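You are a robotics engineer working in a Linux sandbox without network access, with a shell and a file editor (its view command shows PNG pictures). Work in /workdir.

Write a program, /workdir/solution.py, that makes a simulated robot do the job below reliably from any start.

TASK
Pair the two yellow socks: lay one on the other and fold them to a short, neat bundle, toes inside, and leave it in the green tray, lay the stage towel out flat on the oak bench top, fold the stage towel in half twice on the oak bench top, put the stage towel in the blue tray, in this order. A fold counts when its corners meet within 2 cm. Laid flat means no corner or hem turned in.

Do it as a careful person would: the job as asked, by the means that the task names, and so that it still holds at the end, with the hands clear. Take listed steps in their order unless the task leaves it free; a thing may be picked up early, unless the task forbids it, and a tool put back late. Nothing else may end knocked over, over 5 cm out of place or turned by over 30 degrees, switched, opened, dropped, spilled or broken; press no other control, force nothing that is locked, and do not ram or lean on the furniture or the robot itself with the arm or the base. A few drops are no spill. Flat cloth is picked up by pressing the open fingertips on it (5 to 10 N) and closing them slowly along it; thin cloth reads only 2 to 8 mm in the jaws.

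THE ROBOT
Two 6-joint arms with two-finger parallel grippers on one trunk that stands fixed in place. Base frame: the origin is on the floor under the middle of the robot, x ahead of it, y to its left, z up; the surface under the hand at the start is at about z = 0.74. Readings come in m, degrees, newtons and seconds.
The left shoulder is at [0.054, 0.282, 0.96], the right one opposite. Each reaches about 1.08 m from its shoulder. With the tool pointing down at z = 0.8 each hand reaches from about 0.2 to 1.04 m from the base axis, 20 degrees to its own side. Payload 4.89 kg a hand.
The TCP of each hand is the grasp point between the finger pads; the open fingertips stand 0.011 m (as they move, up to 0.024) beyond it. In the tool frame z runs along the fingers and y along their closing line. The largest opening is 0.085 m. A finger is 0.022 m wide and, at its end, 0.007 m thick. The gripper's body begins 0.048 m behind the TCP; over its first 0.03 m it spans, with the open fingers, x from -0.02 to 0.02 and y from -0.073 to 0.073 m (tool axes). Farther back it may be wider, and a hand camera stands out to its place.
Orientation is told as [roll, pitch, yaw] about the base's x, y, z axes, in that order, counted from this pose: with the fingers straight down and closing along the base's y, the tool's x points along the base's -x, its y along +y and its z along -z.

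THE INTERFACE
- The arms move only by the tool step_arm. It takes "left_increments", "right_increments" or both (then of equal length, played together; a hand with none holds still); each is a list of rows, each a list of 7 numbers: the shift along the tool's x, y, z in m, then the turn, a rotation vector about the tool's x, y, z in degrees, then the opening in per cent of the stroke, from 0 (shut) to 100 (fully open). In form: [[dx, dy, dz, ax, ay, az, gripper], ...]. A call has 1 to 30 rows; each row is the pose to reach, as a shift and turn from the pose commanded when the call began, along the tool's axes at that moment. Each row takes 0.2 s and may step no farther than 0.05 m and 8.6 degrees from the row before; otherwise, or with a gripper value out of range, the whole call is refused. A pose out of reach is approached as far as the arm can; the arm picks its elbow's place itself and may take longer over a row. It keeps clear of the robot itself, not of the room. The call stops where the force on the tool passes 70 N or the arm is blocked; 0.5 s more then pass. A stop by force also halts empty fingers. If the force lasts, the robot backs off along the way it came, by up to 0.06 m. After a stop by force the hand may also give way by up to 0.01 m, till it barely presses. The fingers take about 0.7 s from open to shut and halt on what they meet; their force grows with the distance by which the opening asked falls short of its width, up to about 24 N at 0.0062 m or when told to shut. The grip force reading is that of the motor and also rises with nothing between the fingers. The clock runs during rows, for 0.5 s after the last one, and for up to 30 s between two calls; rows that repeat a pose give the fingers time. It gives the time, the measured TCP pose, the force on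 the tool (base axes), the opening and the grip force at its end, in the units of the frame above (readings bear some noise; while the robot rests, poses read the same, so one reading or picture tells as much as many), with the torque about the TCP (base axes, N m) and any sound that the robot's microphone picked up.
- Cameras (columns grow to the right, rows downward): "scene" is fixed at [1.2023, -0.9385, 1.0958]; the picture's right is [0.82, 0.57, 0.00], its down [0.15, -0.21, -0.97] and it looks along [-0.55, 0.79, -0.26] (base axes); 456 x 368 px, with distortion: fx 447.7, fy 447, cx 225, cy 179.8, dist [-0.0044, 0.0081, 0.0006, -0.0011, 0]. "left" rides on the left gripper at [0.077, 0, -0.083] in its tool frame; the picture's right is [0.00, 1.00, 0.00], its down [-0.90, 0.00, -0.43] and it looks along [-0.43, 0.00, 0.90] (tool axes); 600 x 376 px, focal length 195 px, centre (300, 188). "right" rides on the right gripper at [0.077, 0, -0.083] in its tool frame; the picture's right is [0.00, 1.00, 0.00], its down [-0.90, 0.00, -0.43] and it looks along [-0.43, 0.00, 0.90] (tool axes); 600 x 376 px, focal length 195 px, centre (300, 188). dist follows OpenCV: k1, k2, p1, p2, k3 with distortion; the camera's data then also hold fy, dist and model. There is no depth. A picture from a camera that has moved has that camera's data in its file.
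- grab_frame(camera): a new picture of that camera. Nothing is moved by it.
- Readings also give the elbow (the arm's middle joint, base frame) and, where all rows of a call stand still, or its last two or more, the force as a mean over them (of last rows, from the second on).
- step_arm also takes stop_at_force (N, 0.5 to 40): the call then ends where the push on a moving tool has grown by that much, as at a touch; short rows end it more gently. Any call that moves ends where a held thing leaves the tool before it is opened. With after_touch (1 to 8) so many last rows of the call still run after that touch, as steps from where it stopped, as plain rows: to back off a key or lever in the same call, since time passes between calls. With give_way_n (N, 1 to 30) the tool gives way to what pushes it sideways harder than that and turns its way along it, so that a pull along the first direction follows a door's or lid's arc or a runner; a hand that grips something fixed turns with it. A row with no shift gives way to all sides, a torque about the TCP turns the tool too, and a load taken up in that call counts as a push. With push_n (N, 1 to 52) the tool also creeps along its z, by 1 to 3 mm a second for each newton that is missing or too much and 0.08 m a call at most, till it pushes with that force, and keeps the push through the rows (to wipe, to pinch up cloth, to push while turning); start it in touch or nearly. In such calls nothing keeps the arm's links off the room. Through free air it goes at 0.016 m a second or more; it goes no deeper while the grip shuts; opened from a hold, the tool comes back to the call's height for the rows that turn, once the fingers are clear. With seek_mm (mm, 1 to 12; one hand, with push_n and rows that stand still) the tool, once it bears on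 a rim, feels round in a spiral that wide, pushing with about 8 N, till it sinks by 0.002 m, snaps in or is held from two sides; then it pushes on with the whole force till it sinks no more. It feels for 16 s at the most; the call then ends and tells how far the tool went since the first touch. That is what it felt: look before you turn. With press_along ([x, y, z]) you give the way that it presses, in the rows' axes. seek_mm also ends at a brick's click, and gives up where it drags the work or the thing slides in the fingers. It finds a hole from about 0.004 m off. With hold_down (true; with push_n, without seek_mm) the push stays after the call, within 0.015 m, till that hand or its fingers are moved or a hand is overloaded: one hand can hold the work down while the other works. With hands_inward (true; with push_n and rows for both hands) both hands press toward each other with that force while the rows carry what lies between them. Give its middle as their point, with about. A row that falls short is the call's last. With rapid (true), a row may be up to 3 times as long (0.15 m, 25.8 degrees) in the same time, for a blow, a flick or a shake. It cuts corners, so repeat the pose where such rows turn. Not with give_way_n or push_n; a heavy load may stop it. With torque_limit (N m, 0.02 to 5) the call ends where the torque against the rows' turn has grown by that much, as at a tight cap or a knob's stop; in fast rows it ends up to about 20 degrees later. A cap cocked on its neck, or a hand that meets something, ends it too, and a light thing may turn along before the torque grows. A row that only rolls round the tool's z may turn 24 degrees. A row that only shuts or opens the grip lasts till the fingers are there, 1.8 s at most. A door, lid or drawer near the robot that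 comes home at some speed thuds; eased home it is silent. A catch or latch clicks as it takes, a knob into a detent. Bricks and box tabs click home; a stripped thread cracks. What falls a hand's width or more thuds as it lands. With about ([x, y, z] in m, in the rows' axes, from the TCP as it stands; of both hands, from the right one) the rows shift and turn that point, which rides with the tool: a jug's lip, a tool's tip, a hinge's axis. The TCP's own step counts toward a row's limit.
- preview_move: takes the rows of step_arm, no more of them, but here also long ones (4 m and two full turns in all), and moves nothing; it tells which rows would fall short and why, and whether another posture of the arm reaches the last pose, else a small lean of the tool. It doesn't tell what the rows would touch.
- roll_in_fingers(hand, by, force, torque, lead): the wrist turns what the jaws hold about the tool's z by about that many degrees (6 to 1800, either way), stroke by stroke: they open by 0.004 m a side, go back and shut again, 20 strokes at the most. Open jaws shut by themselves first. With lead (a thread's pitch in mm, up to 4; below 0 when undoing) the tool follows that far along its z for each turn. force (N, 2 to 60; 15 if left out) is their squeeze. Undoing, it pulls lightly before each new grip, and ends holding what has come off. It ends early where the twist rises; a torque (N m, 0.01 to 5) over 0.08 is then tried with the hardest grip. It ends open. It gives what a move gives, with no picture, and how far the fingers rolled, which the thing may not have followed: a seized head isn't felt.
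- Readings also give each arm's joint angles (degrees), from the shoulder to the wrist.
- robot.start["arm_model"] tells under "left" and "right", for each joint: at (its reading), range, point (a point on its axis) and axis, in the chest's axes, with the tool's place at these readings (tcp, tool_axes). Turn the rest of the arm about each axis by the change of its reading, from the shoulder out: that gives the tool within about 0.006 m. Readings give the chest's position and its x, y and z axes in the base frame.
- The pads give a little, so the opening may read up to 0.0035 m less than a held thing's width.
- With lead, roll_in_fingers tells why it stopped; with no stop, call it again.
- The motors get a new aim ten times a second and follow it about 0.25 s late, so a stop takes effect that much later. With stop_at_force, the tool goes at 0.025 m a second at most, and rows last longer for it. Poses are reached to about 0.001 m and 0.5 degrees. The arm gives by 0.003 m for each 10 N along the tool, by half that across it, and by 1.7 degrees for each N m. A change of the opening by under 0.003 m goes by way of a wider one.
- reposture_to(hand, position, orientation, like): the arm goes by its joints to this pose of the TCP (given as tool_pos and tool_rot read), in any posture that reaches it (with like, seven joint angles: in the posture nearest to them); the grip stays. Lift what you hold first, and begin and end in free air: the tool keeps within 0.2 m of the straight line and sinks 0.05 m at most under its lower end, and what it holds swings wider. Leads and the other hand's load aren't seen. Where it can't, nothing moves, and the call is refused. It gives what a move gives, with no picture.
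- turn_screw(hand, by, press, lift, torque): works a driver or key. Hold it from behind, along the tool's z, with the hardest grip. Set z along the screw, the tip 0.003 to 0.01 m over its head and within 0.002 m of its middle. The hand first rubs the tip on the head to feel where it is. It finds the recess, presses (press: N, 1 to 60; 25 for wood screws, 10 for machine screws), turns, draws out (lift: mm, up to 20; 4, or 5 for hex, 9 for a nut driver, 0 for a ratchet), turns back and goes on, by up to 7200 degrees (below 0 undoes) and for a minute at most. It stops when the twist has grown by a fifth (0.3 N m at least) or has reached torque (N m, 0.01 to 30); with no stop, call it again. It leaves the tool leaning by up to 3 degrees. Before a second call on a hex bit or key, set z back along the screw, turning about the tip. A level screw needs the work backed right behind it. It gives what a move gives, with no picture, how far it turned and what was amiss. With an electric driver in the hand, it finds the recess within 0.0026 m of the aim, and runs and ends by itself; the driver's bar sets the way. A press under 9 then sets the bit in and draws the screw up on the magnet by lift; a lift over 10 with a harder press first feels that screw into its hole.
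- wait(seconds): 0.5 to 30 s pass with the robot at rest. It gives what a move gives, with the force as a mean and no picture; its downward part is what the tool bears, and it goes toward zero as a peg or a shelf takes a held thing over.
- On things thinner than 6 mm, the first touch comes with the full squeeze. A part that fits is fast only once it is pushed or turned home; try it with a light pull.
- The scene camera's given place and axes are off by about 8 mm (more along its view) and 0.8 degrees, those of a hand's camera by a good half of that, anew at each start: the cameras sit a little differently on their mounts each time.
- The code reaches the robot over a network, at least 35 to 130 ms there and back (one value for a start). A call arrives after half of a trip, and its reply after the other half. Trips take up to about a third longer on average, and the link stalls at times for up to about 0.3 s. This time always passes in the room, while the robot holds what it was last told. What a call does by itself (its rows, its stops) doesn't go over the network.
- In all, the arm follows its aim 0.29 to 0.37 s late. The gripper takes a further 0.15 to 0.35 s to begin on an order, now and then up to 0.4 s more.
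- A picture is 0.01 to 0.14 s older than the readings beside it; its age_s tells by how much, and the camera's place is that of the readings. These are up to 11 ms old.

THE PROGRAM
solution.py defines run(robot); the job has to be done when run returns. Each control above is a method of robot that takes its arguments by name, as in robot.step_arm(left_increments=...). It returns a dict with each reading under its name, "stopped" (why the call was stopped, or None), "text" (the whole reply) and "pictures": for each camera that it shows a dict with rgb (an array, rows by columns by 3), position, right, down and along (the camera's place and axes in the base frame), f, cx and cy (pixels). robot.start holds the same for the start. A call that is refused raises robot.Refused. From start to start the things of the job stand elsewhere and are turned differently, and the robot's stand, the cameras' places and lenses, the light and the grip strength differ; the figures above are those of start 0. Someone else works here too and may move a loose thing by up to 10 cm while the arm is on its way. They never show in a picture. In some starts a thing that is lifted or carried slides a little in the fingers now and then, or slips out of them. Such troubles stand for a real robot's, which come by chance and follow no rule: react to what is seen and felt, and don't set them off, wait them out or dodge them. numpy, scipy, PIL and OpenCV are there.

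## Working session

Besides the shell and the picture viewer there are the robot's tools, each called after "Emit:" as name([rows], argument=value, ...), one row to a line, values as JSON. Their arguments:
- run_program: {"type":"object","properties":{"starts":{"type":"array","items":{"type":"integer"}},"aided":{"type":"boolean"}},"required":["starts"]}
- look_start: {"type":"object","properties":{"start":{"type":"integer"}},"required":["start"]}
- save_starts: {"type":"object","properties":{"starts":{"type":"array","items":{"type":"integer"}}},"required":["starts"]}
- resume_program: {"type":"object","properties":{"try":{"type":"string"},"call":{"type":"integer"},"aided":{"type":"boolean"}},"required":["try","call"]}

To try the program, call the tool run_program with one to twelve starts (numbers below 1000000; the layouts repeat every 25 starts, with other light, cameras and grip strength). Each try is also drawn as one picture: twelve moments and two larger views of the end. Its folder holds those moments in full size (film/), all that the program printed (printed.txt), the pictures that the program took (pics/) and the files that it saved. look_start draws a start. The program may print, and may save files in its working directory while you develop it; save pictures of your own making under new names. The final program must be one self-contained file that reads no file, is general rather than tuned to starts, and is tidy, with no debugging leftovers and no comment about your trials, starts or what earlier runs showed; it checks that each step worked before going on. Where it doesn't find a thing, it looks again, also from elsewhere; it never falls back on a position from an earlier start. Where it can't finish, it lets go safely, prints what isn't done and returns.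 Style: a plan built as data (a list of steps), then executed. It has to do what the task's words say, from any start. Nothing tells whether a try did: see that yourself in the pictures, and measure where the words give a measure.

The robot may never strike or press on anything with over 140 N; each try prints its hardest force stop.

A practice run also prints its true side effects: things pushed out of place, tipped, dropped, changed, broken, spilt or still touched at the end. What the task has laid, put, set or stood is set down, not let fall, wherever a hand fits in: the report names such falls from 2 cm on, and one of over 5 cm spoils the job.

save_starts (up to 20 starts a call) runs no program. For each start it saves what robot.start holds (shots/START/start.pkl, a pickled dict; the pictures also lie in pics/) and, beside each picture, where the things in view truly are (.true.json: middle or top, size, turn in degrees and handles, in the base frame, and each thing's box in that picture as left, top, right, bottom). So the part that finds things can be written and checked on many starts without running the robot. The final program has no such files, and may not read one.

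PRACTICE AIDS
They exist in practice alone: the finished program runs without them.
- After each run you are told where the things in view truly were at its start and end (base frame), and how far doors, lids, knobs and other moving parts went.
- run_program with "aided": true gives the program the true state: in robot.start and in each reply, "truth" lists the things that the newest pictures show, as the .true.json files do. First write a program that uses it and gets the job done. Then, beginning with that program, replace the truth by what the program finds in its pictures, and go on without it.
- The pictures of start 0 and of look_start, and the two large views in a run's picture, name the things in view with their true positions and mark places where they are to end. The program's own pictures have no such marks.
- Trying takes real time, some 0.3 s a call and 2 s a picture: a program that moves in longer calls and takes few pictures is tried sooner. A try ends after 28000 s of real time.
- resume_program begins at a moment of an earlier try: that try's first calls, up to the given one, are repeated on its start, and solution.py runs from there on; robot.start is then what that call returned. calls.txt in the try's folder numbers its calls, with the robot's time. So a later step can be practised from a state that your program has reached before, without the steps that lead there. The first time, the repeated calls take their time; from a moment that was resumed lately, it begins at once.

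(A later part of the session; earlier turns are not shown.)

Emit:
run_program(starts=[4,32,58,84], aided=true)

```text
start 4: the program crashed; ended at 103 s after 34 calls; force stops 0; side effects: stage towel is still touched; picture: runs/013_start4/film.png
truly, at the start (base frame, m): green tray inside top [0.924, -0.422, 0.744], turned -91.0 degrees; yellow sock middle [0.729, -0.055, 0.742]; yellow sock middle [0.891, -0.069, 0.743]; stage towel middle [0.808, 0.353, 0.767]; oak bench top top [0.949, -0.2, 0.74], turned -90.0 degrees; blue tray inside top [0.701, -0.424, 0.744], turned -88.0 degrees; grey basket middle [0.848, 0.371, 0.775], turned -91.0 degrees; blue tray middle [0.701, -0.424, 0.757], turned -88.0 degrees
truly, at the end (base frame, m): green tray inside top [0.924, -0.422, 0.744], turned -91.0 degrees; stage towel middle [0.634, -0.018, 0.811]; oak bench top top [0.949, -0.2, 0.74], turned -90.0 degrees; blue tray inside top [0.701, -0.424, 0.744], turned -88.0 degrees; blue tray middle [0.701, -0.424, 0.757], turned -88.0 degrees
Traceback (most recent call last):
  File "solution.py", line 640, in run
    try: main(robot)
         ~~~~^^^^^^^
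  File "solution.py", line 726, in main
    line = top.outline(parts_of(towel_in(top, "oak")[0])[0])
                       ~~~~~~~~~~~~~~~~~~~~~~~~~~~~~~~~~^^^
IndexError: list index out of range

start 32: the program ran to its end; ended at 69 s after 21 calls; force stops 0; side effects: none; picture: runs/013_start32/film.png
truly, at the start (base frame, m): green tray inside top [0.934, -0.515, 0.744], turned -91.0 degrees; yellow sock middle [0.68, -0.147, 0.742]; yellow sock middle [0.94, -0.188, 0.743]; stage towel middle [0.809, 0.252, 0.767]; oak bench top top [0.95, -0.3, 0.74], turned -90.0 degrees; blue tray inside top [0.696, -0.544, 0.744], turned -85.0 degrees; blue tray middle [0.696, -0.544, 0.757], turned -85.0 degrees; grey basket middle [0.822, 0.222, 0.775], turned -90.0 degrees
truly, at the end (base frame, m): green tray inside top [0.934, -0.515, 0.744], turned -91.0 degrees; yellow sock middle [0.797, -0.969, 0.762]; stage towel middle [0.809, 0.252, 0.767]; oak bench top top [0.95, -0.3, 0.74], turned -90.0 degrees; blue tray inside top [0.696, -0.544, 0.744], turned -85.0 degrees; grey basket middle [0.822, 0.222, 0.775], turned -90.0 degrees; cream basket middle [1.222, 0.15, 0.78], turned -90.0 degrees; teal t-shirt middle [1.214, 0.033, 0.788]; red t-shirt middle [1.226, 0.284, 0.79]
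STOP out of reach

start 58: the program ran to its end; ended at 119 s after 40 calls; force stops 0; side effects: none; picture: runs/013_start58/film.png
truly, at the start (base frame, m): green tray inside top [0.934, -0.298, 0.744], turned -93.0 degrees; yellow sock middle [0.73, 0.052, 0.742]; yellow sock middle [0.94, 0.028, 0.743]; stage towel middle [0.808, 0.453, 0.767]; oak bench top top [0.949, -0.1, 0.74], turned -90.0 degrees; blue tray inside top [0.692, -0.326, 0.744], turned -90.0 degrees; grey basket middle [0.816, 0.458, 0.775], turned -87.0 degrees; blue tray middle [0.692, -0.326, 0.757], turned -90.0 degrees
truly, at the end (base frame, m): green tray inside top [0.934, -0.298, 0.744], turned -93.0 degrees; stage towel middle [0.789, 0.055, 0.746]; oak bench top top [0.949, -0.1, 0.74], turned -90.0 degrees; blue tray inside top [0.692, -0.326, 0.744], turned -90.0 degrees; grey basket middle [0.807, 0.455, 0.775], turned -88.0 degrees; teal t-shirt middle [1.214, 0.232, 0.788]; cream basket middle [1.222, 0.35, 0.78], turned -90.0 degrees
STOP out of reach

start 84: the program ran to its end; ended at 154 s after 57 calls; force stops 0; side effects: none; picture: runs/013_start84/film.png
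truly, at the start (base frame, m): green tray inside top [0.929, -0.488, 0.744], turned -89.0 degrees; yellow sock middle [0.681, -0.118, 0.742]; yellow sock middle [0.891, -0.104, 0.743]; stage towel middle [0.809, 0.302, 0.768]; oak bench top top [0.949, -0.25, 0.74], turned -90.0 degrees; blue tray inside top [0.7, -0.472, 0.744], turned -92.0 degrees; grey basket middle [0.81, 0.305, 0.775], turned -92.0 degrees; blue tray middle [0.7, -0.472, 0.757], turned -92.0 degrees
truly, at the end (base frame, m): green tray inside top [0.929, -0.488, 0.744], turned -89.0 degrees; yellow sock middle [0.794, -0.901, 0.749]; yellow sock middle [0.788, -0.885, 0.768]; stage towel middle [0.783, 0.018, 0.751]; oak bench top top [0.949, -0.25, 0.74], turned -90.0 degrees; blue tray inside top [0.7, -0.472, 0.744], turned -92.0 degrees; grey basket middle [0.625, -0.419, 0.81], turned -1.0 degrees; blue tray middle [0.7, -0.472, 0.757], turned -92.0 degrees; green tray middle [0.929, -0.488, 0.757], turned -89.0 degrees
```

```bash
cd /workdir; ls; ls dev runs runs/013*; wc -l dev/*.py
```

```text
__pycache__
dev
pics
runs
shots
solution.py
start0
view
dev:
a.py
b.py
c1.py
cal.py
common.py
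crop.py
devkit.py
e1.py
e2.py
e3.py
e4.py
e5.py
e6.py
e7.py
e8.py
e9.py
head.py
ld.py
lib0.py
mk.sh
mont.py
motion.py
o.py
pk.py
prim.py
socksee.py
sv.py
t1.py
t2.py
t3.py
towelsee.py
tv.py
vision.py

runs:
002_start1
004_start0
005_start0
005_start1
005_start5
006_start0
006_start32
006_start33
006_start48
006_start7
006_start8
007_start107
007_start132
007_start157
007_start182
007_start207
007_start232
007_start257
007_start282
007_start32
007_start57
007_start7
007_start82
008_start0
008_start29
008_start58
008_start82
009_start0
009_start33
009_start57
009_start84
010_start0
010_start33
010_start57
010_start84
011_start32
011_start4
011_start58
011_start84
012_start32
012_start4
012_start58
012_start84
013_start32
013_start4
013_start58
013_start84

runs/013_start32:
calls.txt
film
film.png
log.txt
pics
printed.txt
solution.py
v001_left_survey.pkl
v002_right_survey.pkl
v003_left_survey.pkl
v004_right_survey.pkl
v005_right_socks.pkl
v006_left_basket.pkl

runs/013_start4:
calls.txt
film
film.png
log.txt
pics
printed.txt
solution.py
v001_left_survey.pkl
v002_right_survey.pkl
v003_left_survey.pkl
v004_right_survey.pkl
v005_right_socks.pkl
v006_left_basket.pkl
v007_right_flat.pkl
v008_left_drawn.pkl
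v009_right_drawn.pkl

runs/013_start58:
calls.txt
film
film.png
log.txt
pics
printed.txt
solution.py
v001_left_survey.pkl
v002_right_survey.pkl
v003_left_survey.pkl
v004_right_survey.pkl
v005_right_socks.pkl
v006_left_basket.pkl
v007_right_flat.pkl
v008_left_drawn.pkl
v009_right_drawn.pkl
v010_left_held.pkl
v011_right_half.pkl

runs/013_start84:
calls.txt
film
film.png
log.txt
pics
printed.txt
solution.py
v001_left_survey.pkl
v002_right_survey.pkl
v003_left_survey.pkl
v004_right_survey.pkl
v005_right_socks.pkl
v006_left_basket.pkl
v007_right_flat.pkl
v008_left_drawn.pkl
v009_right_drawn.pkl
v010_left_held.pkl
v011_right_half.pkl
v012_right_quarter.pkl
v013_scene_carry.pkl
v014_right_tray.pkl
   12 dev/a.py
   12 dev/b.py
   36 dev/c1.py
   39 dev/cal.py
   18 dev/common.py
   11 dev/crop.py
   39 dev/devkit.py
   20 dev/e1.py
   30 dev/e2.py
   32 dev/e3.py
   32 dev/e4.py
   34 dev/e5.py
   73 dev/e6.py
  108 dev/e7.py
  117 dev/e8.py
  134 dev/e9.py
    4 dev/head.py
   16 dev/ld.py
  186 dev/lib0.py
   12 dev/mont.py
  208 dev/motion.py
   20 dev/o.py
   12 dev/pk.py
   90 dev/prim.py
   72 dev/socksee.py
   13 dev/sv.py
   28 dev/t1.py
    9 dev/t2.py
   13 dev/t3.py
   67 dev/towelsee.py
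   14 dev/tv.py
  161 dev/vision.py
 1672 total
```

```bash
cd /workdir/dev; cat head.py motion.py vision.py
```

```text
import numpy as np
import cv2
from scipy.ndimage import map_coordinates
from scipy.optimize import least_squares
from scipy.spatial.transform import Rotation

HANDS = ("left", "right")
ARM_BASE = {"left": np.array([0.06, 0.42]), "right": np.array([0.06, -0.42])}
FULL_GAP = 0.085
BENCH = 0.74
BENCH_X = (0.5, 1.3)


class Setback(Exception):
    """A move or a grasp did not go as planned."""


# ---------------------------------------------------------------- geometry

def unit(v):
    return np.asarray(v, float) / max(np.linalg.norm(v), 1e-9)


def way(degrees):
    return np.array([np.cos(np.radians(degrees)), np.sin(np.radians(degrees))])


def heading(v):
    return float(np.degrees(np.arctan2(v[1], v[0])))


def wrap(degrees, period=360.0):
    return (degrees + period / 2) % period - period / 2


def left_of(v):
    return np.array([-v[1], v[0]])


def dist(a, b):
    return float(np.linalg.norm(np.asarray(a) - np.asarray(b)))


class Pose:
    """A hand's pose, told by its fingertips.

    xy is the middle between the tips and z their lowest point. side is the heading of the camera's side of the
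    hand, lean a level vector that points where the tips lean (its length in degrees), and gap the opening.
    """

    def __init__(self, xy, z, side=180.0, lean=(0.0, 0.0), gap=0.0):
        self.xy, self.z, self.side = np.array(xy, float), float(z), float(side)
        self.lean, self.gap = np.array(lean, float), float(gap)

    def but(self, **changes):
        return Pose(**{**vars(self), **changes})

    def toward(self, other, t):
        return Pose(**{k: v + (vars(other)[k] - v) * t for k, v in vars(self).items()})

    def axes(self):
        upright = np.column_stack([[*way(self.side), 0], [*way(self.side - 90), 0], [0, 0, -1]])
        return Rotation.from_rotvec([self.lean[1], -self.lean[0], 0], degrees=True).as_matrix() @ upright

    def tcp(self):
        axes = self.axes()
        length = np.sqrt(0.0572 ** 2 - (self.gap / 2 - 0.005) ** 2) * 0.93 - 0.0292
        corner = 0.011 * abs(axes[2, 0]) + (self.gap / 2 + 0.006) * abs(axes[2, 1])
        return np.array([*self.xy, self.z + corner]) - axes[:, 2] * length

    @staticmethod
    def of(hand, tcp, axes, gap):
        lean = unit(axes[:2, 2]) * np.degrees(np.arccos(np.clip(-axes[2, 2], -1, 1)))
        upright = Rotation.from_rotvec([-lean[1], lean[0], 0], degrees=True).as_matrix() @ axes
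        pose = Pose((0, 0), 0, wrist_side(hand, tcp[:2], heading(upright[:, 0])), lean, gap)
        shift = tcp - pose.tcp()
        return pose.but(xy=shift[:2], z=shift[2])


def arm_heading(hand, xy):
    """Heading of the upright plane in which the arm lies when its wrist is over xy."""
    span = np.asarray(xy) - ARM_BASE[hand]
    return heading(span) + (1 if hand == "left" else -1) * np.degrees(np.arcsin(0.134 / np.linalg.norm(span)))


def wrist_side(hand, xy, side):
    """The same heading, counted within the wrist's range of turn."""
    plane = arm_heading(hand, xy)
    return plane + (side - plane) % 360


def overreach(hand, pose):
    """How far the wrist lies beyond the comfortable length of upper arm and forearm."""
    along = pose.axes()[:, 2]
    wrist = pose.tcp() - 0.242 * along
    plane = way(arm_heading(hand, wrist[:2]))
    link = unit(np.cross(along, [*left_of(plane), 0]))
    joint = wrist - 0.1 * link
    return np.hypot((joint[:2] - ARM_BASE[hand]) @ plane, joint[2] - 0.96) - 0.806


def in_reach(hand, pose, direction=None, most=48.0):
    """The pose, leaning just as much more as the arm needs to get there, up to most degrees in all."""
    if overreach(hand, pose) <= 0:
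        return pose
    direction = unit(pose.xy - ARM_BASE[hand]) if direction is None else direction
    already = pose.lean @ direction
    low, high = 0.0, max(0.0, np.sqrt(max(0.0, most ** 2 - pose.lean @ pose.lean + already ** 2)) - already)
    for _ in range(12):
        middle = (low + high) / 2
        if overreach(hand, pose.but(lean=pose.lean + direction * middle)) > 0:
            low = middle
        else:
            high = middle
    return pose.but(lean=pose.lean + direction * high)


# ---------------------------------------------------------------- arms

class Arms:
    """Moves the hands through poses in the base frame and keeps the latest readings."""

    def __init__(self, robot):
        self.robot, self.reading = robot, robot.start
        self.pose, self.doubt = {}, {}
        for hand in HANDS:
            self.pose[hand] = self.measured(hand, min(FULL_GAP, self.gap(hand)))
            self.doubt[hand] = 0

    def gap(self, hand):
        return self.reading[hand + "_finger_gap"]

    def force(self, hand):
        return np.array(self.reading.get(hand + "_mean force", self.reading[hand + "_wrist_force"]))

    def measured(self, hand, gap):
        turn = Rotation.from_euler("xyz", self.reading[hand + "_tool_rot"], degrees=True).as_matrix()
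        return Pose.of(hand, np.array(self.reading[hand + "_tool_pos"]), turn @ np.diag([-1.0, 1, -1]), gap)

    def rows(self, legs, pace):
        """Cuts legs ({hand: pose}, with an optional pace or count of rows) into rows that step_arm accepts."""
        now = {hand: self.pose[hand] for hand in HANDS if any(hand in leg for leg in legs)}
        rows = []
        for leg in legs:
            goal = {hand: leg.get(hand, now[hand]) for hand in now}
            count = max([leg.get("rows", 1)] + [
                int(np.ceil(dist([*now[h].xy, now[h].z], [*goal[h].xy, goal[h].z]) / leg.get("pace", pace) - 1e-6))
                for h in now])
            for _ in range(6):
                cut = [{h: in_reach(h, now[h].toward(goal[h], i / count)) for h in now} for i in range(count + 1)]
                excess = max(max(dist(a[h].tcp(), b[h].tcp()) / 0.048,
                                 np.degrees(Rotation.from_matrix(a[h].axes().T @ b[h].axes()).magnitude()) / 8.3)
                             for a, b in zip(cut, cut[1:]) for h in now)
                if excess <= 1:
                    break
                count = int(np.ceil(count * min(excess, 8 if count < 10 else 1.5)))
            else:
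                raise Setback("no smooth way to the pose")
            rows += cut[1:]
            now = goal
        return rows

    def increments(self, rows):
        arguments = {}
        for hand in rows[0]:
            origin, axes = self.pose[hand].tcp(), self.pose[hand].axes()
            arguments[hand + "_increments"] = [
                [*map(float, axes.T @ (row[hand].tcp() - origin)),
                 *map(float, Rotation.from_matrix(axes.T @ row[hand].axes()).as_rotvec(degrees=True)),
                 float(np.clip(row[hand].gap / FULL_GAP * 100, 0, 100))] for row in rows]
        return arguments

    def move(self, *legs, pace=0.045, **options):
        rows = self.rows(legs, pace)
        while rows:
            count = len(rows) if len(rows) <= 30 else min(30, self.under_half_turn(rows))
            count = min(count, self.under_half_turn(rows))
            part, rows = rows[:count], rows[count:]
            self.reading = self.robot.step_arm(**self.increments(part), **options)
            stopped = self.reading["stopped"] or ("out of reach" in self.reading["text"] and "out of reach")
            self.note(part, options)
            for hand, pose in part[-1].items():
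                self.track(hand, pose, stopped, "push_n" in options)
            if stopped and "stop_at_force" in options and "as much as was asked" in stopped:
                return True
            if stopped:
                raise Setback(stopped)
        return False

    def under_half_turn(self, rows):
        for i, row in enumerate(rows):
            if any(abs(pose.side - self.pose[hand].side) > 165 for hand, pose in row.items()):
                return max(i, 1)
        return len(rows)

    def track(self, hand, asked, stopped, pushed):
        """Keeps the commanded pose, from which step_arm counts, also where the robot has changed it."""
        seen = self.measured(hand, asked.gap)
        seen.side = asked.side + wrap(seen.side - asked.side)
        if stopped:
            seen.side = wrist_side(hand, seen.xy, seen.side)
            self.pose[hand], self.doubt[hand] = seen, 3
        elif pushed:
            self.pose[hand], self.doubt[hand] = asked.but(z=seen.z - 0.0003 * self.force(hand)[2]), 2
        elif self.doubt[hand] and np.linalg.norm(self.force(hand)) < 2.5:
            self.pose[hand] = asked.toward(seen, 0.6)
            self.doubt[hand] -= 1
        else:
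            self.pose[hand] = asked

    def note(self, part, options):
        pass

# ---------------------------------------------------------------- seeing

CAMERA_PLACE = np.array([0.077, 0.0, -0.083])
CAMERA_AXES = np.array([[0, 1, 0], [-0.903, 0, -0.43], [-0.43, 0, 0.903]])
OAK = np.log([208.0, 165.0, 117.0])


def disc(radius):
    return cv2.getStructuringElement(cv2.MORPH_ELLIPSE, (2 * radius + 1, 2 * radius + 1))


def parts_of(mask):
    """The connected parts of a mask, the largest first."""
    count, labels, stats, _ = cv2.connectedComponentsWithStats(mask.astype(np.uint8), connectivity=4)
    return [labels == i + 1 for i in np.argsort(-stats[1:, cv2.CC_STAT_AREA])[:8]]


class Camera:
    """A hand camera, with what has been learnt of its mount and of its colours."""

    def __init__(self):
        self.shift, self.oak = np.zeros(3), OAK

    def learn_colours(self, picture):
        """Takes the commonest oak-like colour on the bench's plane as the one that all others are told from."""
        for spread in (0.22, 0.12, 0.07):
            top = TopView(picture, self, (BENCH_X, (-1.0, 1.0)), BENCH, 0.008)
            like = top.seen & (np.hypot(top.red, top.yellow) < spread) & (np.abs(top.light) < 0.6)
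            if like.sum() > 200:
                self.oak = np.median(top.logs[like], axis=0)

    def learn_mount(self, picture):
        """Finds the camera's offset from where the open fingertips appear; tells whether both were plain to see."""
        def pixels(points, shift=0.0):
            seen = (np.array(points) - CAMERA_PLACE - shift) @ CAMERA_AXES.T
            return np.array([picture["cx"], picture["cy"]]) + picture["f"] * seen[:, :2] / seen[:, 2:]

        bright = picture["rgb"].max(axis=2).astype(np.float32)
        steps = np.arange(-22, 22.1, 0.25)
        shifts = np.stack(np.meshgrid(steps, steps), -1).reshape(-1, 1, 2)
        corners, found = [], []
        for s in (-1, 1):
            pad = [[-0.008, s * 0.0425, 0.011], [0.011, s * 0.0425, 0.011],
                   [0.011, s * 0.0495, 0.011], [0.011, s * 0.0495, -0.004]]
            line = pixels(pad)
            spots = np.concatenate([np.linspace(a, b, 10)[1:-1] for a, b in zip(line, line[1:])])
            out = np.repeat([-s * left_of(unit(b - a)) for a, b in zip(line, line[1:])], 8, axis=0)
            deep, inside, outside, clear = (
                map_coordinates(bright, (spots + shifts + out * d).transpose(2, 0, 1)[::-1], order=1)
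                for d in (-4, -1.5, 1.5, 4))
            score = (np.sqrt(np.clip((outside - inside) / (clear + 10), 0, 1)) - 0.3 * deep / (clear + 10)).mean(axis=1)
            if score.max() < 0.4:
                return False
            corners.append(pad[1])
            found.append(line[1] + shifts[score.argmax(), 0])
        fit = least_squares(lambda shift: (pixels(corners, shift) - found).ravel(), np.zeros(3))
        if np.abs(fit.fun).max() > 1.5 or np.abs(fit.x).max() > 0.016:
            return False
        self.shift = fit.x
        return True

    def frame(self, picture):
        axes = np.array([picture["right"], picture["down"], picture["along"]])
        return np.array(picture["position"]) + axes.T @ CAMERA_AXES @ self.shift, axes

    def project(self, picture, points):
        place, axes = self.frame(picture)
        seen = (points - place) @ axes.T
        depth = np.maximum(seen[..., 2:], 1e-3)
        return np.array([picture["cx"], picture["cy"]]) + picture["f"] * seen[..., :2] / depth


class TopView:
    """A picture laid out on a level plane, with its colours counted from that of the oak."""

    def __init__(self, picture, camera, window, z, cell=0.002):
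        self.origin, self.cell = np.array([window[0][0], window[1][0]]), cell
        self.grid = np.stack(np.meshgrid(*(np.arange(a, b, cell) for a, b in window), indexing="ij"), -1)
        spots = camera.project(picture, np.dstack([self.grid, np.full(self.grid.shape[:2], z)])).astype(np.float32)
        column, row = spots[..., 0], spots[..., 1]
        height, width = picture["rgb"].shape[:2]
        breadth = np.interp(row, [200, 222, 240, 376], [22, 26, 75, 290]) + 1000 * picture.get("gap", FULL_GAP)
        fingers = (np.abs(column - picture["cx"]) < breadth) & (row > 200)
        self.seen = (column >= 0) & (column <= width - 1) & (row >= 0) & (row <= height - 1) & ~fingers
        smooth = cv2.GaussianBlur(picture["rgb"].astype(np.float32), (0, 0), 0.7)
        self.logs = np.log(cv2.remap(smooth, column, row, cv2.INTER_LINEAR) + 8)
        r, g, b = np.moveaxis(self.logs - camera.oak, -1, 0)
        self.red, self.yellow, self.light = r - g, g - b, g

    def tidy(self, mask, close=0.003, clear=0.003):
        mask = cv2.morphologyEx((mask & self.seen).astype(np.uint8), cv2.MORPH_CLOSE, disc(round(close / self.cell)))
        return cv2.morphologyEx(mask, cv2.MORPH_OPEN, disc(round(clear / self.cell))) > 0

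    def coloured(self, name):
        red, yellow, light = self.red, self.yellow, self.light
        return self.tidy({
            "oak": (np.abs(red) < 0.12) & (np.abs(yellow) < 0.17) & (light > -0.9),
            "sock": (yellow > 0.22) & (np.abs(red) < 0.2) & (light > -0.9),
            "blue": (red < -0.33) & (yellow < -0.42) & (light > -1.5),
            "green": (red < -0.3) & (yellow > -0.25) & (light > -1.7),
            "grey": (np.abs(yellow - self.grey()) < 0.055) & (np.abs(red + 0.23) < 0.11) & (light > -1.3),
        }[name])

    def grey(self):
        """The tint of the basket, the coldest of the neutral things."""
        neutral = self.seen & (np.abs(self.red + 0.23) < 0.1) & (np.abs(self.yellow + 0.41) < 0.13) & (self.light > -1)
        return np.percentile(self.yellow[neutral], 30) if neutral.any() else -0.39

    def area(self, mask):
        return mask.sum() * self.cell ** 2

    def outline(self, mask):
        lines, _ = cv2.findContours(mask.astype(np.uint8), cv2.RETR_EXTERNAL, cv2.CHAIN_APPROX_NONE)
        return self.origin + max(lines, key=len)[:, 0, ::-1] * self.cell

    def filled(self, polygon):
        mask = np.zeros(self.seen.shape, np.uint8)
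        corners = np.round((np.asarray(polygon) - self.origin)[:, ::-1] / self.cell * 16).astype(np.int32)
        return cv2.fillPoly(mask, [corners], 1, shift=4) > 0

    def at(self, values, points):
        index = np.moveaxis((np.asarray(points) - self.origin) / self.cell, -1, 0)
        return map_coordinates(values.astype(np.float32), index, order=1, mode="nearest")


class Box:
    """An open box on the bench. Its first axis points away from the robot, its second to the left."""

    def __init__(self, points, height):
        (x, y), (a, b), angle = cv2.minAreaRect(np.asarray(points, np.float32) * 1000)
        turn = wrap(angle, 90)
        self.centre, self.top = np.array([x, y]) / 1000, BENCH + height
        self.axes = np.array([way(turn), way(turn + 90)])
        self.half = np.array([a, b] if abs(wrap(angle - turn, 180)) < 45 else [b, a]) / 2000

    def point(self, ahead, left):
        return self.centre + (self.half * [ahead, left]) @ self.axes

    def outside(self, points):
        """How far points lie outside the walls; below zero within them."""
        return (np.abs((np.asarray(points)[..., :2] - self.centre) @ self.axes.T) - self.half).max(axis=-1)

    def clearance(self, points):
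        return np.maximum(np.abs(self.outside(points) + 0.003) - 0.003, points[..., 2] - self.top).min()


def find_box(picture, camera, colour, height, least):
    """The box of that colour: what shows it both at the height of its rim and at that of its foot."""
    rim, foot = (TopView(picture, camera, ((BENCH_X[0], 1.2), (-1.0, 1.0)), BENCH + z, 0.003) for z in (height, 0.002))
    hulls = []
    for top in (rim, foot):
        parts = parts_of(top.coloured(colour))
        if not parts:
            return None
        hulls.append(top.filled(cv2.convexHull(top.outline(parts[0]).astype(np.float32))[:, 0]))
    mask = hulls[0] & hulls[1]
    if rim.area(mask) < least:
        return None
    box = Box(rim.outline(mask), height)
    return box if rim.area(mask) > 0.88 * 4 * box.half.prod() else None
```

```bash
cd /workdir/dev; cat socksee.py towelsee.py prim.py devkit.py
```

```text
# ---------------------------------------------------------------- socks

class Sock:
    """A sock lying flat. Its own axes start mid-cuff and run down the leg and toward the hollow side."""

    SHAPE = np.array([[0, -41], [190, -43], [220, -31], [245, -6], [337, 124], [336, 166], [315, 182], [262, 169],
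                      [192, 66], [170, 52], [140, 44], [0, 41]]) / 1000

    def __init__(self, origin, turn, mirror):
        self.origin, self.turn, self.mirror = np.array(origin, float), turn, mirror
        self.axes = np.array([way(turn), way(turn + 90 * mirror)])
        self.misfit = 0.0

    def point(self, own):
        return self.origin + np.asarray(own) @ self.axes

    def way(self, own_heading):
        return way(own_heading) @ self.axes

    def outline(self):
        return self.point(self.SHAPE)

    def reversed(self):
        """The same bend with cuff and toe exchanged."""
        return Sock(self.point((0.32, 0.176)), heading(self.way(235)), -self.mirror)


def signed_distance(top, mask):
    inside, outside = (cv2.distanceTransform(m.astype(np.uint8), cv2.DIST_L2, 5) for m in (mask, ~mask))
    return (outside - inside + np.where(mask, 0.5, -0.5)) * top.cell


def settle_sock(top, distance, sock):
    """Shifts and turns a sock's outline until it lies on the edge of the yellow."""
    shape = np.vstack([Sock.SHAPE, Sock.SHAPE[:1]])
    rim = np.concatenate([np.linspace(a, b, int(dist(a, b) / 0.005), endpoint=False) for a, b in zip(shape, shape[1:])])

    def misses(p):
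        points = Sock(p[:2], p[2] * 300, sock.mirror).point(rim)
        return top.at(distance, points) * (top.at(top.seen, points) > 0.99)

    fit = least_squares(misses, [*sock.origin, sock.turn / 300], loss="cauchy", f_scale=0.003, diff_step=1e-4)
    best = Sock(fit.x[:2], fit.x[2] * 300, sock.mirror)
    best.misfit = float(np.minimum(np.abs(fit.fun), 0.008).mean())
    return best


def find_socks(top, count):
    """The flat socks that fit the yellow best."""
    mask = top.coloured("sock")
    distance = signed_distance(top, mask)
    evidence, step, socks = np.where(top.seen, mask * 2.0 - 1, 0).astype(np.float32), 3, []
    size = int(0.23 / (top.cell * step))
    for _ in range(count):
        small = cv2.blur(evidence, (step, step))[::step, ::step]
        best = (0.0, None)
        for mirror in (1, -1):
            for turn in range(0, 360, 5):
                middle = Sock((0, 0), turn, mirror).point((0.175, 0.06))
                corners = Sock(-middle, turn, mirror).outline()[:, ::-1] / (top.cell * step) + size
                stencil = cv2.fillPoly(np.zeros((2 * size + 1,) * 2, np.float32), [np.int32(corners * 16)], 1.0, shift=4)
                score = cv2.filter2D(small, -1, stencil / stencil.sum(), borderType=cv2.BORDER_CONSTANT)
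                if score.max() > best[0]:
                    spot = top.origin + np.array(np.unravel_index(score.argmax(), score.shape)) * top.cell * step
                    best = (score.max(), Sock(spot - middle, turn, mirror))
        if best[0] < 0.55:
            break
        sock = min((settle_sock(top, distance, s) for s in (best[1], best[1].reversed())), key=lambda s: s.misfit)
        evidence[top.filled(sock.outline())] = -0.3
        socks.append(sock)
    return socks

# ---------------------------------------------------------------- towel

TOWEL_WIDTH, TOWEL_LENGTH, STRIPE_INSET = 0.30, 0.44, 0.037


class Corner:
    """A corner of the towel that lies open, with the ways inward along its short and its long edge."""

    def __init__(self, xy, turn, mirror, score=0.0):
        self.xy, self.mirror, self.score = np.array(xy), mirror, score
        self.short, self.long = way(turn), way(turn + 90 * mirror)


def towel_in(top, ground):
    """The towel's shape against the given ground, and its red stripes."""
    stripes = (top.red > -0.04) & (top.yellow < -0.2) & (top.red - top.yellow > 0.3) & top.seen
    if ground == "grey":
        cloth = (top.yellow > top.grey() + 0.045) & (top.yellow < -0.12)
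    else:
        cloth = (top.red + top.yellow < -0.3) & (top.red > -0.33) & (top.light > -0.9)
    return top.tidy(cloth | stripes, 0.004, 0.004), stripes


def find_corners(top, cloth, stripes):
    """Places where two edges meet squarely and a stripe runs beside one of them, the surest first."""
    size = int(0.07 / top.cell)
    offsets = np.stack(np.meshgrid(*[np.arange(-size, size + 1) * top.cell] * 2, indexing="ij"), -1)
    ground, cloth, stripes = (m.astype(np.float32) for m in (top.seen & ~cloth, cloth, stripes))
    poses, best, index = [], np.zeros(cloth.shape, np.float32), np.zeros(cloth.shape, int)

    def share(values, stencil):
        return cv2.filter2D(values, -1, stencil.astype(np.float32) / stencil.sum(), borderType=cv2.BORDER_CONSTANT)

    for mirror in (1, -1):
        for turn in range(0, 360, 6):
            a, b = offsets @ way(turn), offsets @ way(turn + 90 * mirror)
            near, depth = (a < 0.055) & (b < 0.04), np.minimum(a, b)
            score = (share(cloth, near & (depth > 0) & (depth < 0.01)) * share(ground, near & (depth < 0) & (depth > -0.01))) ** 2
            score *= np.clip(0.3 + 1.5 * share(stripes, near & (b > 0) & (np.abs(a - STRIPE_INSET) < 0.007)), 0, 1)
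            index[score > best] = len(poses)
            best = np.maximum(best, score)
            poses.append((turn, mirror))
    corners = []
    while len(corners) < 4 and best.max() > 0.45:
        spot = np.unravel_index(best.argmax(), best.shape)
        corners.append(Corner(top.grid[spot], *poses[index[spot]], best[spot]))
        best[np.linalg.norm(top.grid - top.grid[spot], axis=-1) < 0.04] = 0
    return corners


def sharpened(outline, corner):
    """Where the straight edges on both sides of a rounded corner of an outline meet."""
    index = int(np.linalg.norm(outline - corner, axis=1).argmin())
    lines = []
    for sense in (1, -1):
        run = outline[(index + sense * np.arange(min(40, len(outline) // 4))) % len(outline)]
        run = run[np.abs(np.linalg.norm(run - corner, axis=1) - 0.03) < 0.021]
        if len(run) < 5:
            return np.array(corner)
        dx, dy, x, y = cv2.fitLine(run.astype(np.float32), cv2.DIST_L2, 0, 0.01, 0.01).ravel()
        lines.append((-dy, dx, dx * y - dy * x))
    normals, offsets = np.array(lines)[:, :2], np.array(lines)[:, 2]
    if abs(np.linalg.det(normals)) < 0.7:
        return np.array(corner)
    meeting = np.linalg.solve(normals, offsets)
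    return meeting if dist(meeting, corner) < 0.015 else np.array(corner)

# ---------------------------------------------------------------- handling cloth

def hand_skin(pose):
    """Points on the outside of a gripper and its camera."""
    half, axes = pose.gap / 2, pose.axes()
    heights = np.arange(0, 0.125, 0.008)
    steps = [0, 0.035, 0.05, 0.065, 0.085, 0.12]
    wide = np.interp(heights, steps, [half + 0.008, half + 0.014, half + 0.028, max(half + 0.03, 0.055), 0.073, 0.073])
    deep = np.interp(heights, steps, [0.011, 0.011, 0.014, 0.02, 0.025, 0.04])
    points = [[a * d, b * w, 0.02 - h] for h, w, d in zip(heights, wide, deep)
              for a in (-1, 1) for b in np.linspace(-1, 1, 9)]
    points += [[x, y, -0.068 + 0.45 * (x - 0.077) * (x > 0.077)] for x in np.arange(0.03, 0.101, 0.007) for y in (-0.022, 0, 0.022)]
    return pose.tcp() + np.array(points) @ axes.T


class Pinch:
    """A way to take an edge: the inner finger pins the cloth while the outer one scoops the edge up against it."""

    def __init__(self, hand, edge, out, side, inset, opening, roll=6.0, meet=0.15):
        self.hand, self.out = hand, out
        start = Pose(edge + out * (opening / 2 - inset), BENCH, wrist_side(hand, edge, side), -out * roll, opening)
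        nod = left_of(out) * np.sign(left_of(out) @ (edge - ARM_BASE[hand]))
        self.open = in_reach(hand, start, nod, 40)
        self.shut = self.open.but(xy=edge + out * (meet * opening - inset), gap=0.0)

    def room(self, boxes):
        return min(box.clearance(hand_skin(pose)) for box in boxes for pose in (self.open, self.shut))


def pinch(arms, pinches, floor, force=7.0, rows=6):
    def each(pose, z, **changes):
        return {p.hand: getattr(p, pose).but(z=z, **changes) for p in pinches}

    z = floor + 0.003
    arms.move(each("open", floor + 0.03), {**each("open", z), "pace": 0.014})
    wiggle = {p.hand: p.shut.but(z=z, side=p.shut.side + 1) for p in pinches}
    arms.move({**each("open", z), "rows": 3}, {**each("shut", z), "rows": rows}, wiggle, each("shut", z), push_n=force)


def release(arms, outs, opening=0.016, sweep=0.03, rise=0.004):
    """Opens the jaws a little and strokes the held edge down flat, outward."""
    start = {hand: arms.pose[hand] for hand in outs}

    def each(along, up, gap):
        return {h: p.but(xy=p.xy + outs[h] * along, z=p.z + up, gap=gap) for h, p in start.items()}

    arms.move({**each(opening / 2 - 0.002, 0, opening), "rows": 3}, {"rows": 1}, {**each(sweep, rise, opening), "rows": 3},
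              {**each(sweep + 0.005, 0.07, opening), "rows": 3})


class Bench:
    def __init__(self, robot):
        self.robot, self.arms = robot, Arms(robot)
        self.cameras = {hand: Camera() for hand in HANDS}
        self.boxes = {}

    def picture(self, hand):
        picture = self.robot.grab_frame(camera=hand)["pictures"][hand]
        return {**picture, "gap": self.arms.gap(hand)}

    def parked(self, hand):
        return Pose((0.55, self.middle + (0.42 if hand == "left" else -0.42)), 1.05, 180)

    def viewpoint(self, spot, height, gap=0.0):
        return Pose(np.array(spot) + [0.077 - 0.22 * height, 0], BENCH + height - 0.1, 180, gap=gap)

    def look(self, hand, spot, height, z=BENCH + 0.003, gap=0.0, reach=0.33):
        other = HANDS[hand == "left"]
        self.arms.move({h: p.but(z=max(p.z, 0.88)) for h, p in self.arms.pose.items()},
                       {hand: self.viewpoint(spot, height, gap), other: self.parked(other)}, {"rows": 1})
        picture = self.picture(hand)
        return picture, TopView(picture, self.cameras[hand], [(c - reach, c + reach) for c in spot], z)

    def survey(self):
        self.arms.move({"left": self.viewpoint((0.85, 0.35), 0.58), "right": self.viewpoint((0.85, -0.4), 0.58)}, {"rows": 1})
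        shots = {hand: self.picture(hand) for hand in HANDS}
        for hand in HANDS:
            self.cameras[hand].learn_colours(shots[hand])
        for again in (False, True):
            for name, hand, colour, height, least in (("blue", "right", "blue", 0.035, 0.045), ("green", "right", "green", 0.035, 0.022),
                                                      ("basket", "left", "grey", 0.07, 0.1)):
                self.boxes[name] = find_box(shots[hand], self.cameras[hand], colour, height, least)
            if again:
                break
            self.middle = (self.boxes["blue"].point(0, 1)[1] + self.boxes["basket"].point(0, -1)[1]) / 2
            for hand in HANDS:
                picture, _ = self.look(hand, (0.76, self.middle), 0.25, gap=FULL_GAP)
                ok = self.cameras[hand].learn_mount(picture)
                log(hand, ok, self.cameras[hand].shift)

# ---- development only
import os, pickle, time
_log = open("log.txt", "w")
def log(*a): print(*a, file=_log, flush=True)
def start_no(): return int(os.getcwd().split("start")[-1].split("_")[0])
WATCH = 1500
_t = [time.time()]
def _note(self, part, options):
    r = self.reading; now = time.time()
    f = lambda v, n=1: np.round(v, n).tolist()
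    log(f"[{r['t']:.1f} +{now-_t[0]:.0f}] n{len(part)}", options and {k: (v if np.isscalar(v) else '') for k, v in options.items()} or '', r["stopped"] or '', *[
        f"{h[0]}: {f([*p.xy, p.z], 3)} s{p.side:.0f} l{f(p.lean, 0)} e{f((np.array(r[h+'_tool_pos']) - p.tcp()) * 1000)} F{f(self.force(h))} gap {self.gap(h)*1000:.1f}" for h, p in part[-1].items()])
    _t[0] = now
    extra = [l for l in r["text"].split("\n") if not l.startswith(("t:", "left_", "right_", "chest", "left joints", "right joints", "stopped in"))]
    if extra: log("   NOTE", extra)
Arms.note = _note
_n = [0]
def snap(A, cam, tag="", **more):
    r = A.robot.grab_frame(camera=cam)
    p = r["pictures"][cam]; _n[0] += 1
    pickle.dump(dict(p, truth=r.get("truth"), **more, reading={k: v for k, v in r.items() if k.startswith(cam)}), open(f"v{_n[0]:03d}_{cam}_{tag}.pkl", "wb"))
    log("look", _n[0], cam, tag)
    A.truth = r.get("truth")
    return p
_pic = Bench.picture
_tag = [""]
def _picture(self, hand):
    p = snap(self.arms, hand, _tag[0], shift=self.cameras[hand].shift, oak=self.cameras[hand].oak, gap=self.arms.gap(hand))
    return {**p, "gap": self.arms.gap(hand)}
Bench.picture = _picture
def tag(t): _tag[0] = t; log("==", t)
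def things(t, name): return [x for x in t if x["name"] == name]
def run(robot):
    import signal
    def _out(*a): raise KeyboardInterrupt("watchdog")
    signal.signal(signal.SIGALRM, _out); signal.alarm(WATCH)
    try: main(robot)
    except Setback as e: print("STOP", e)
```

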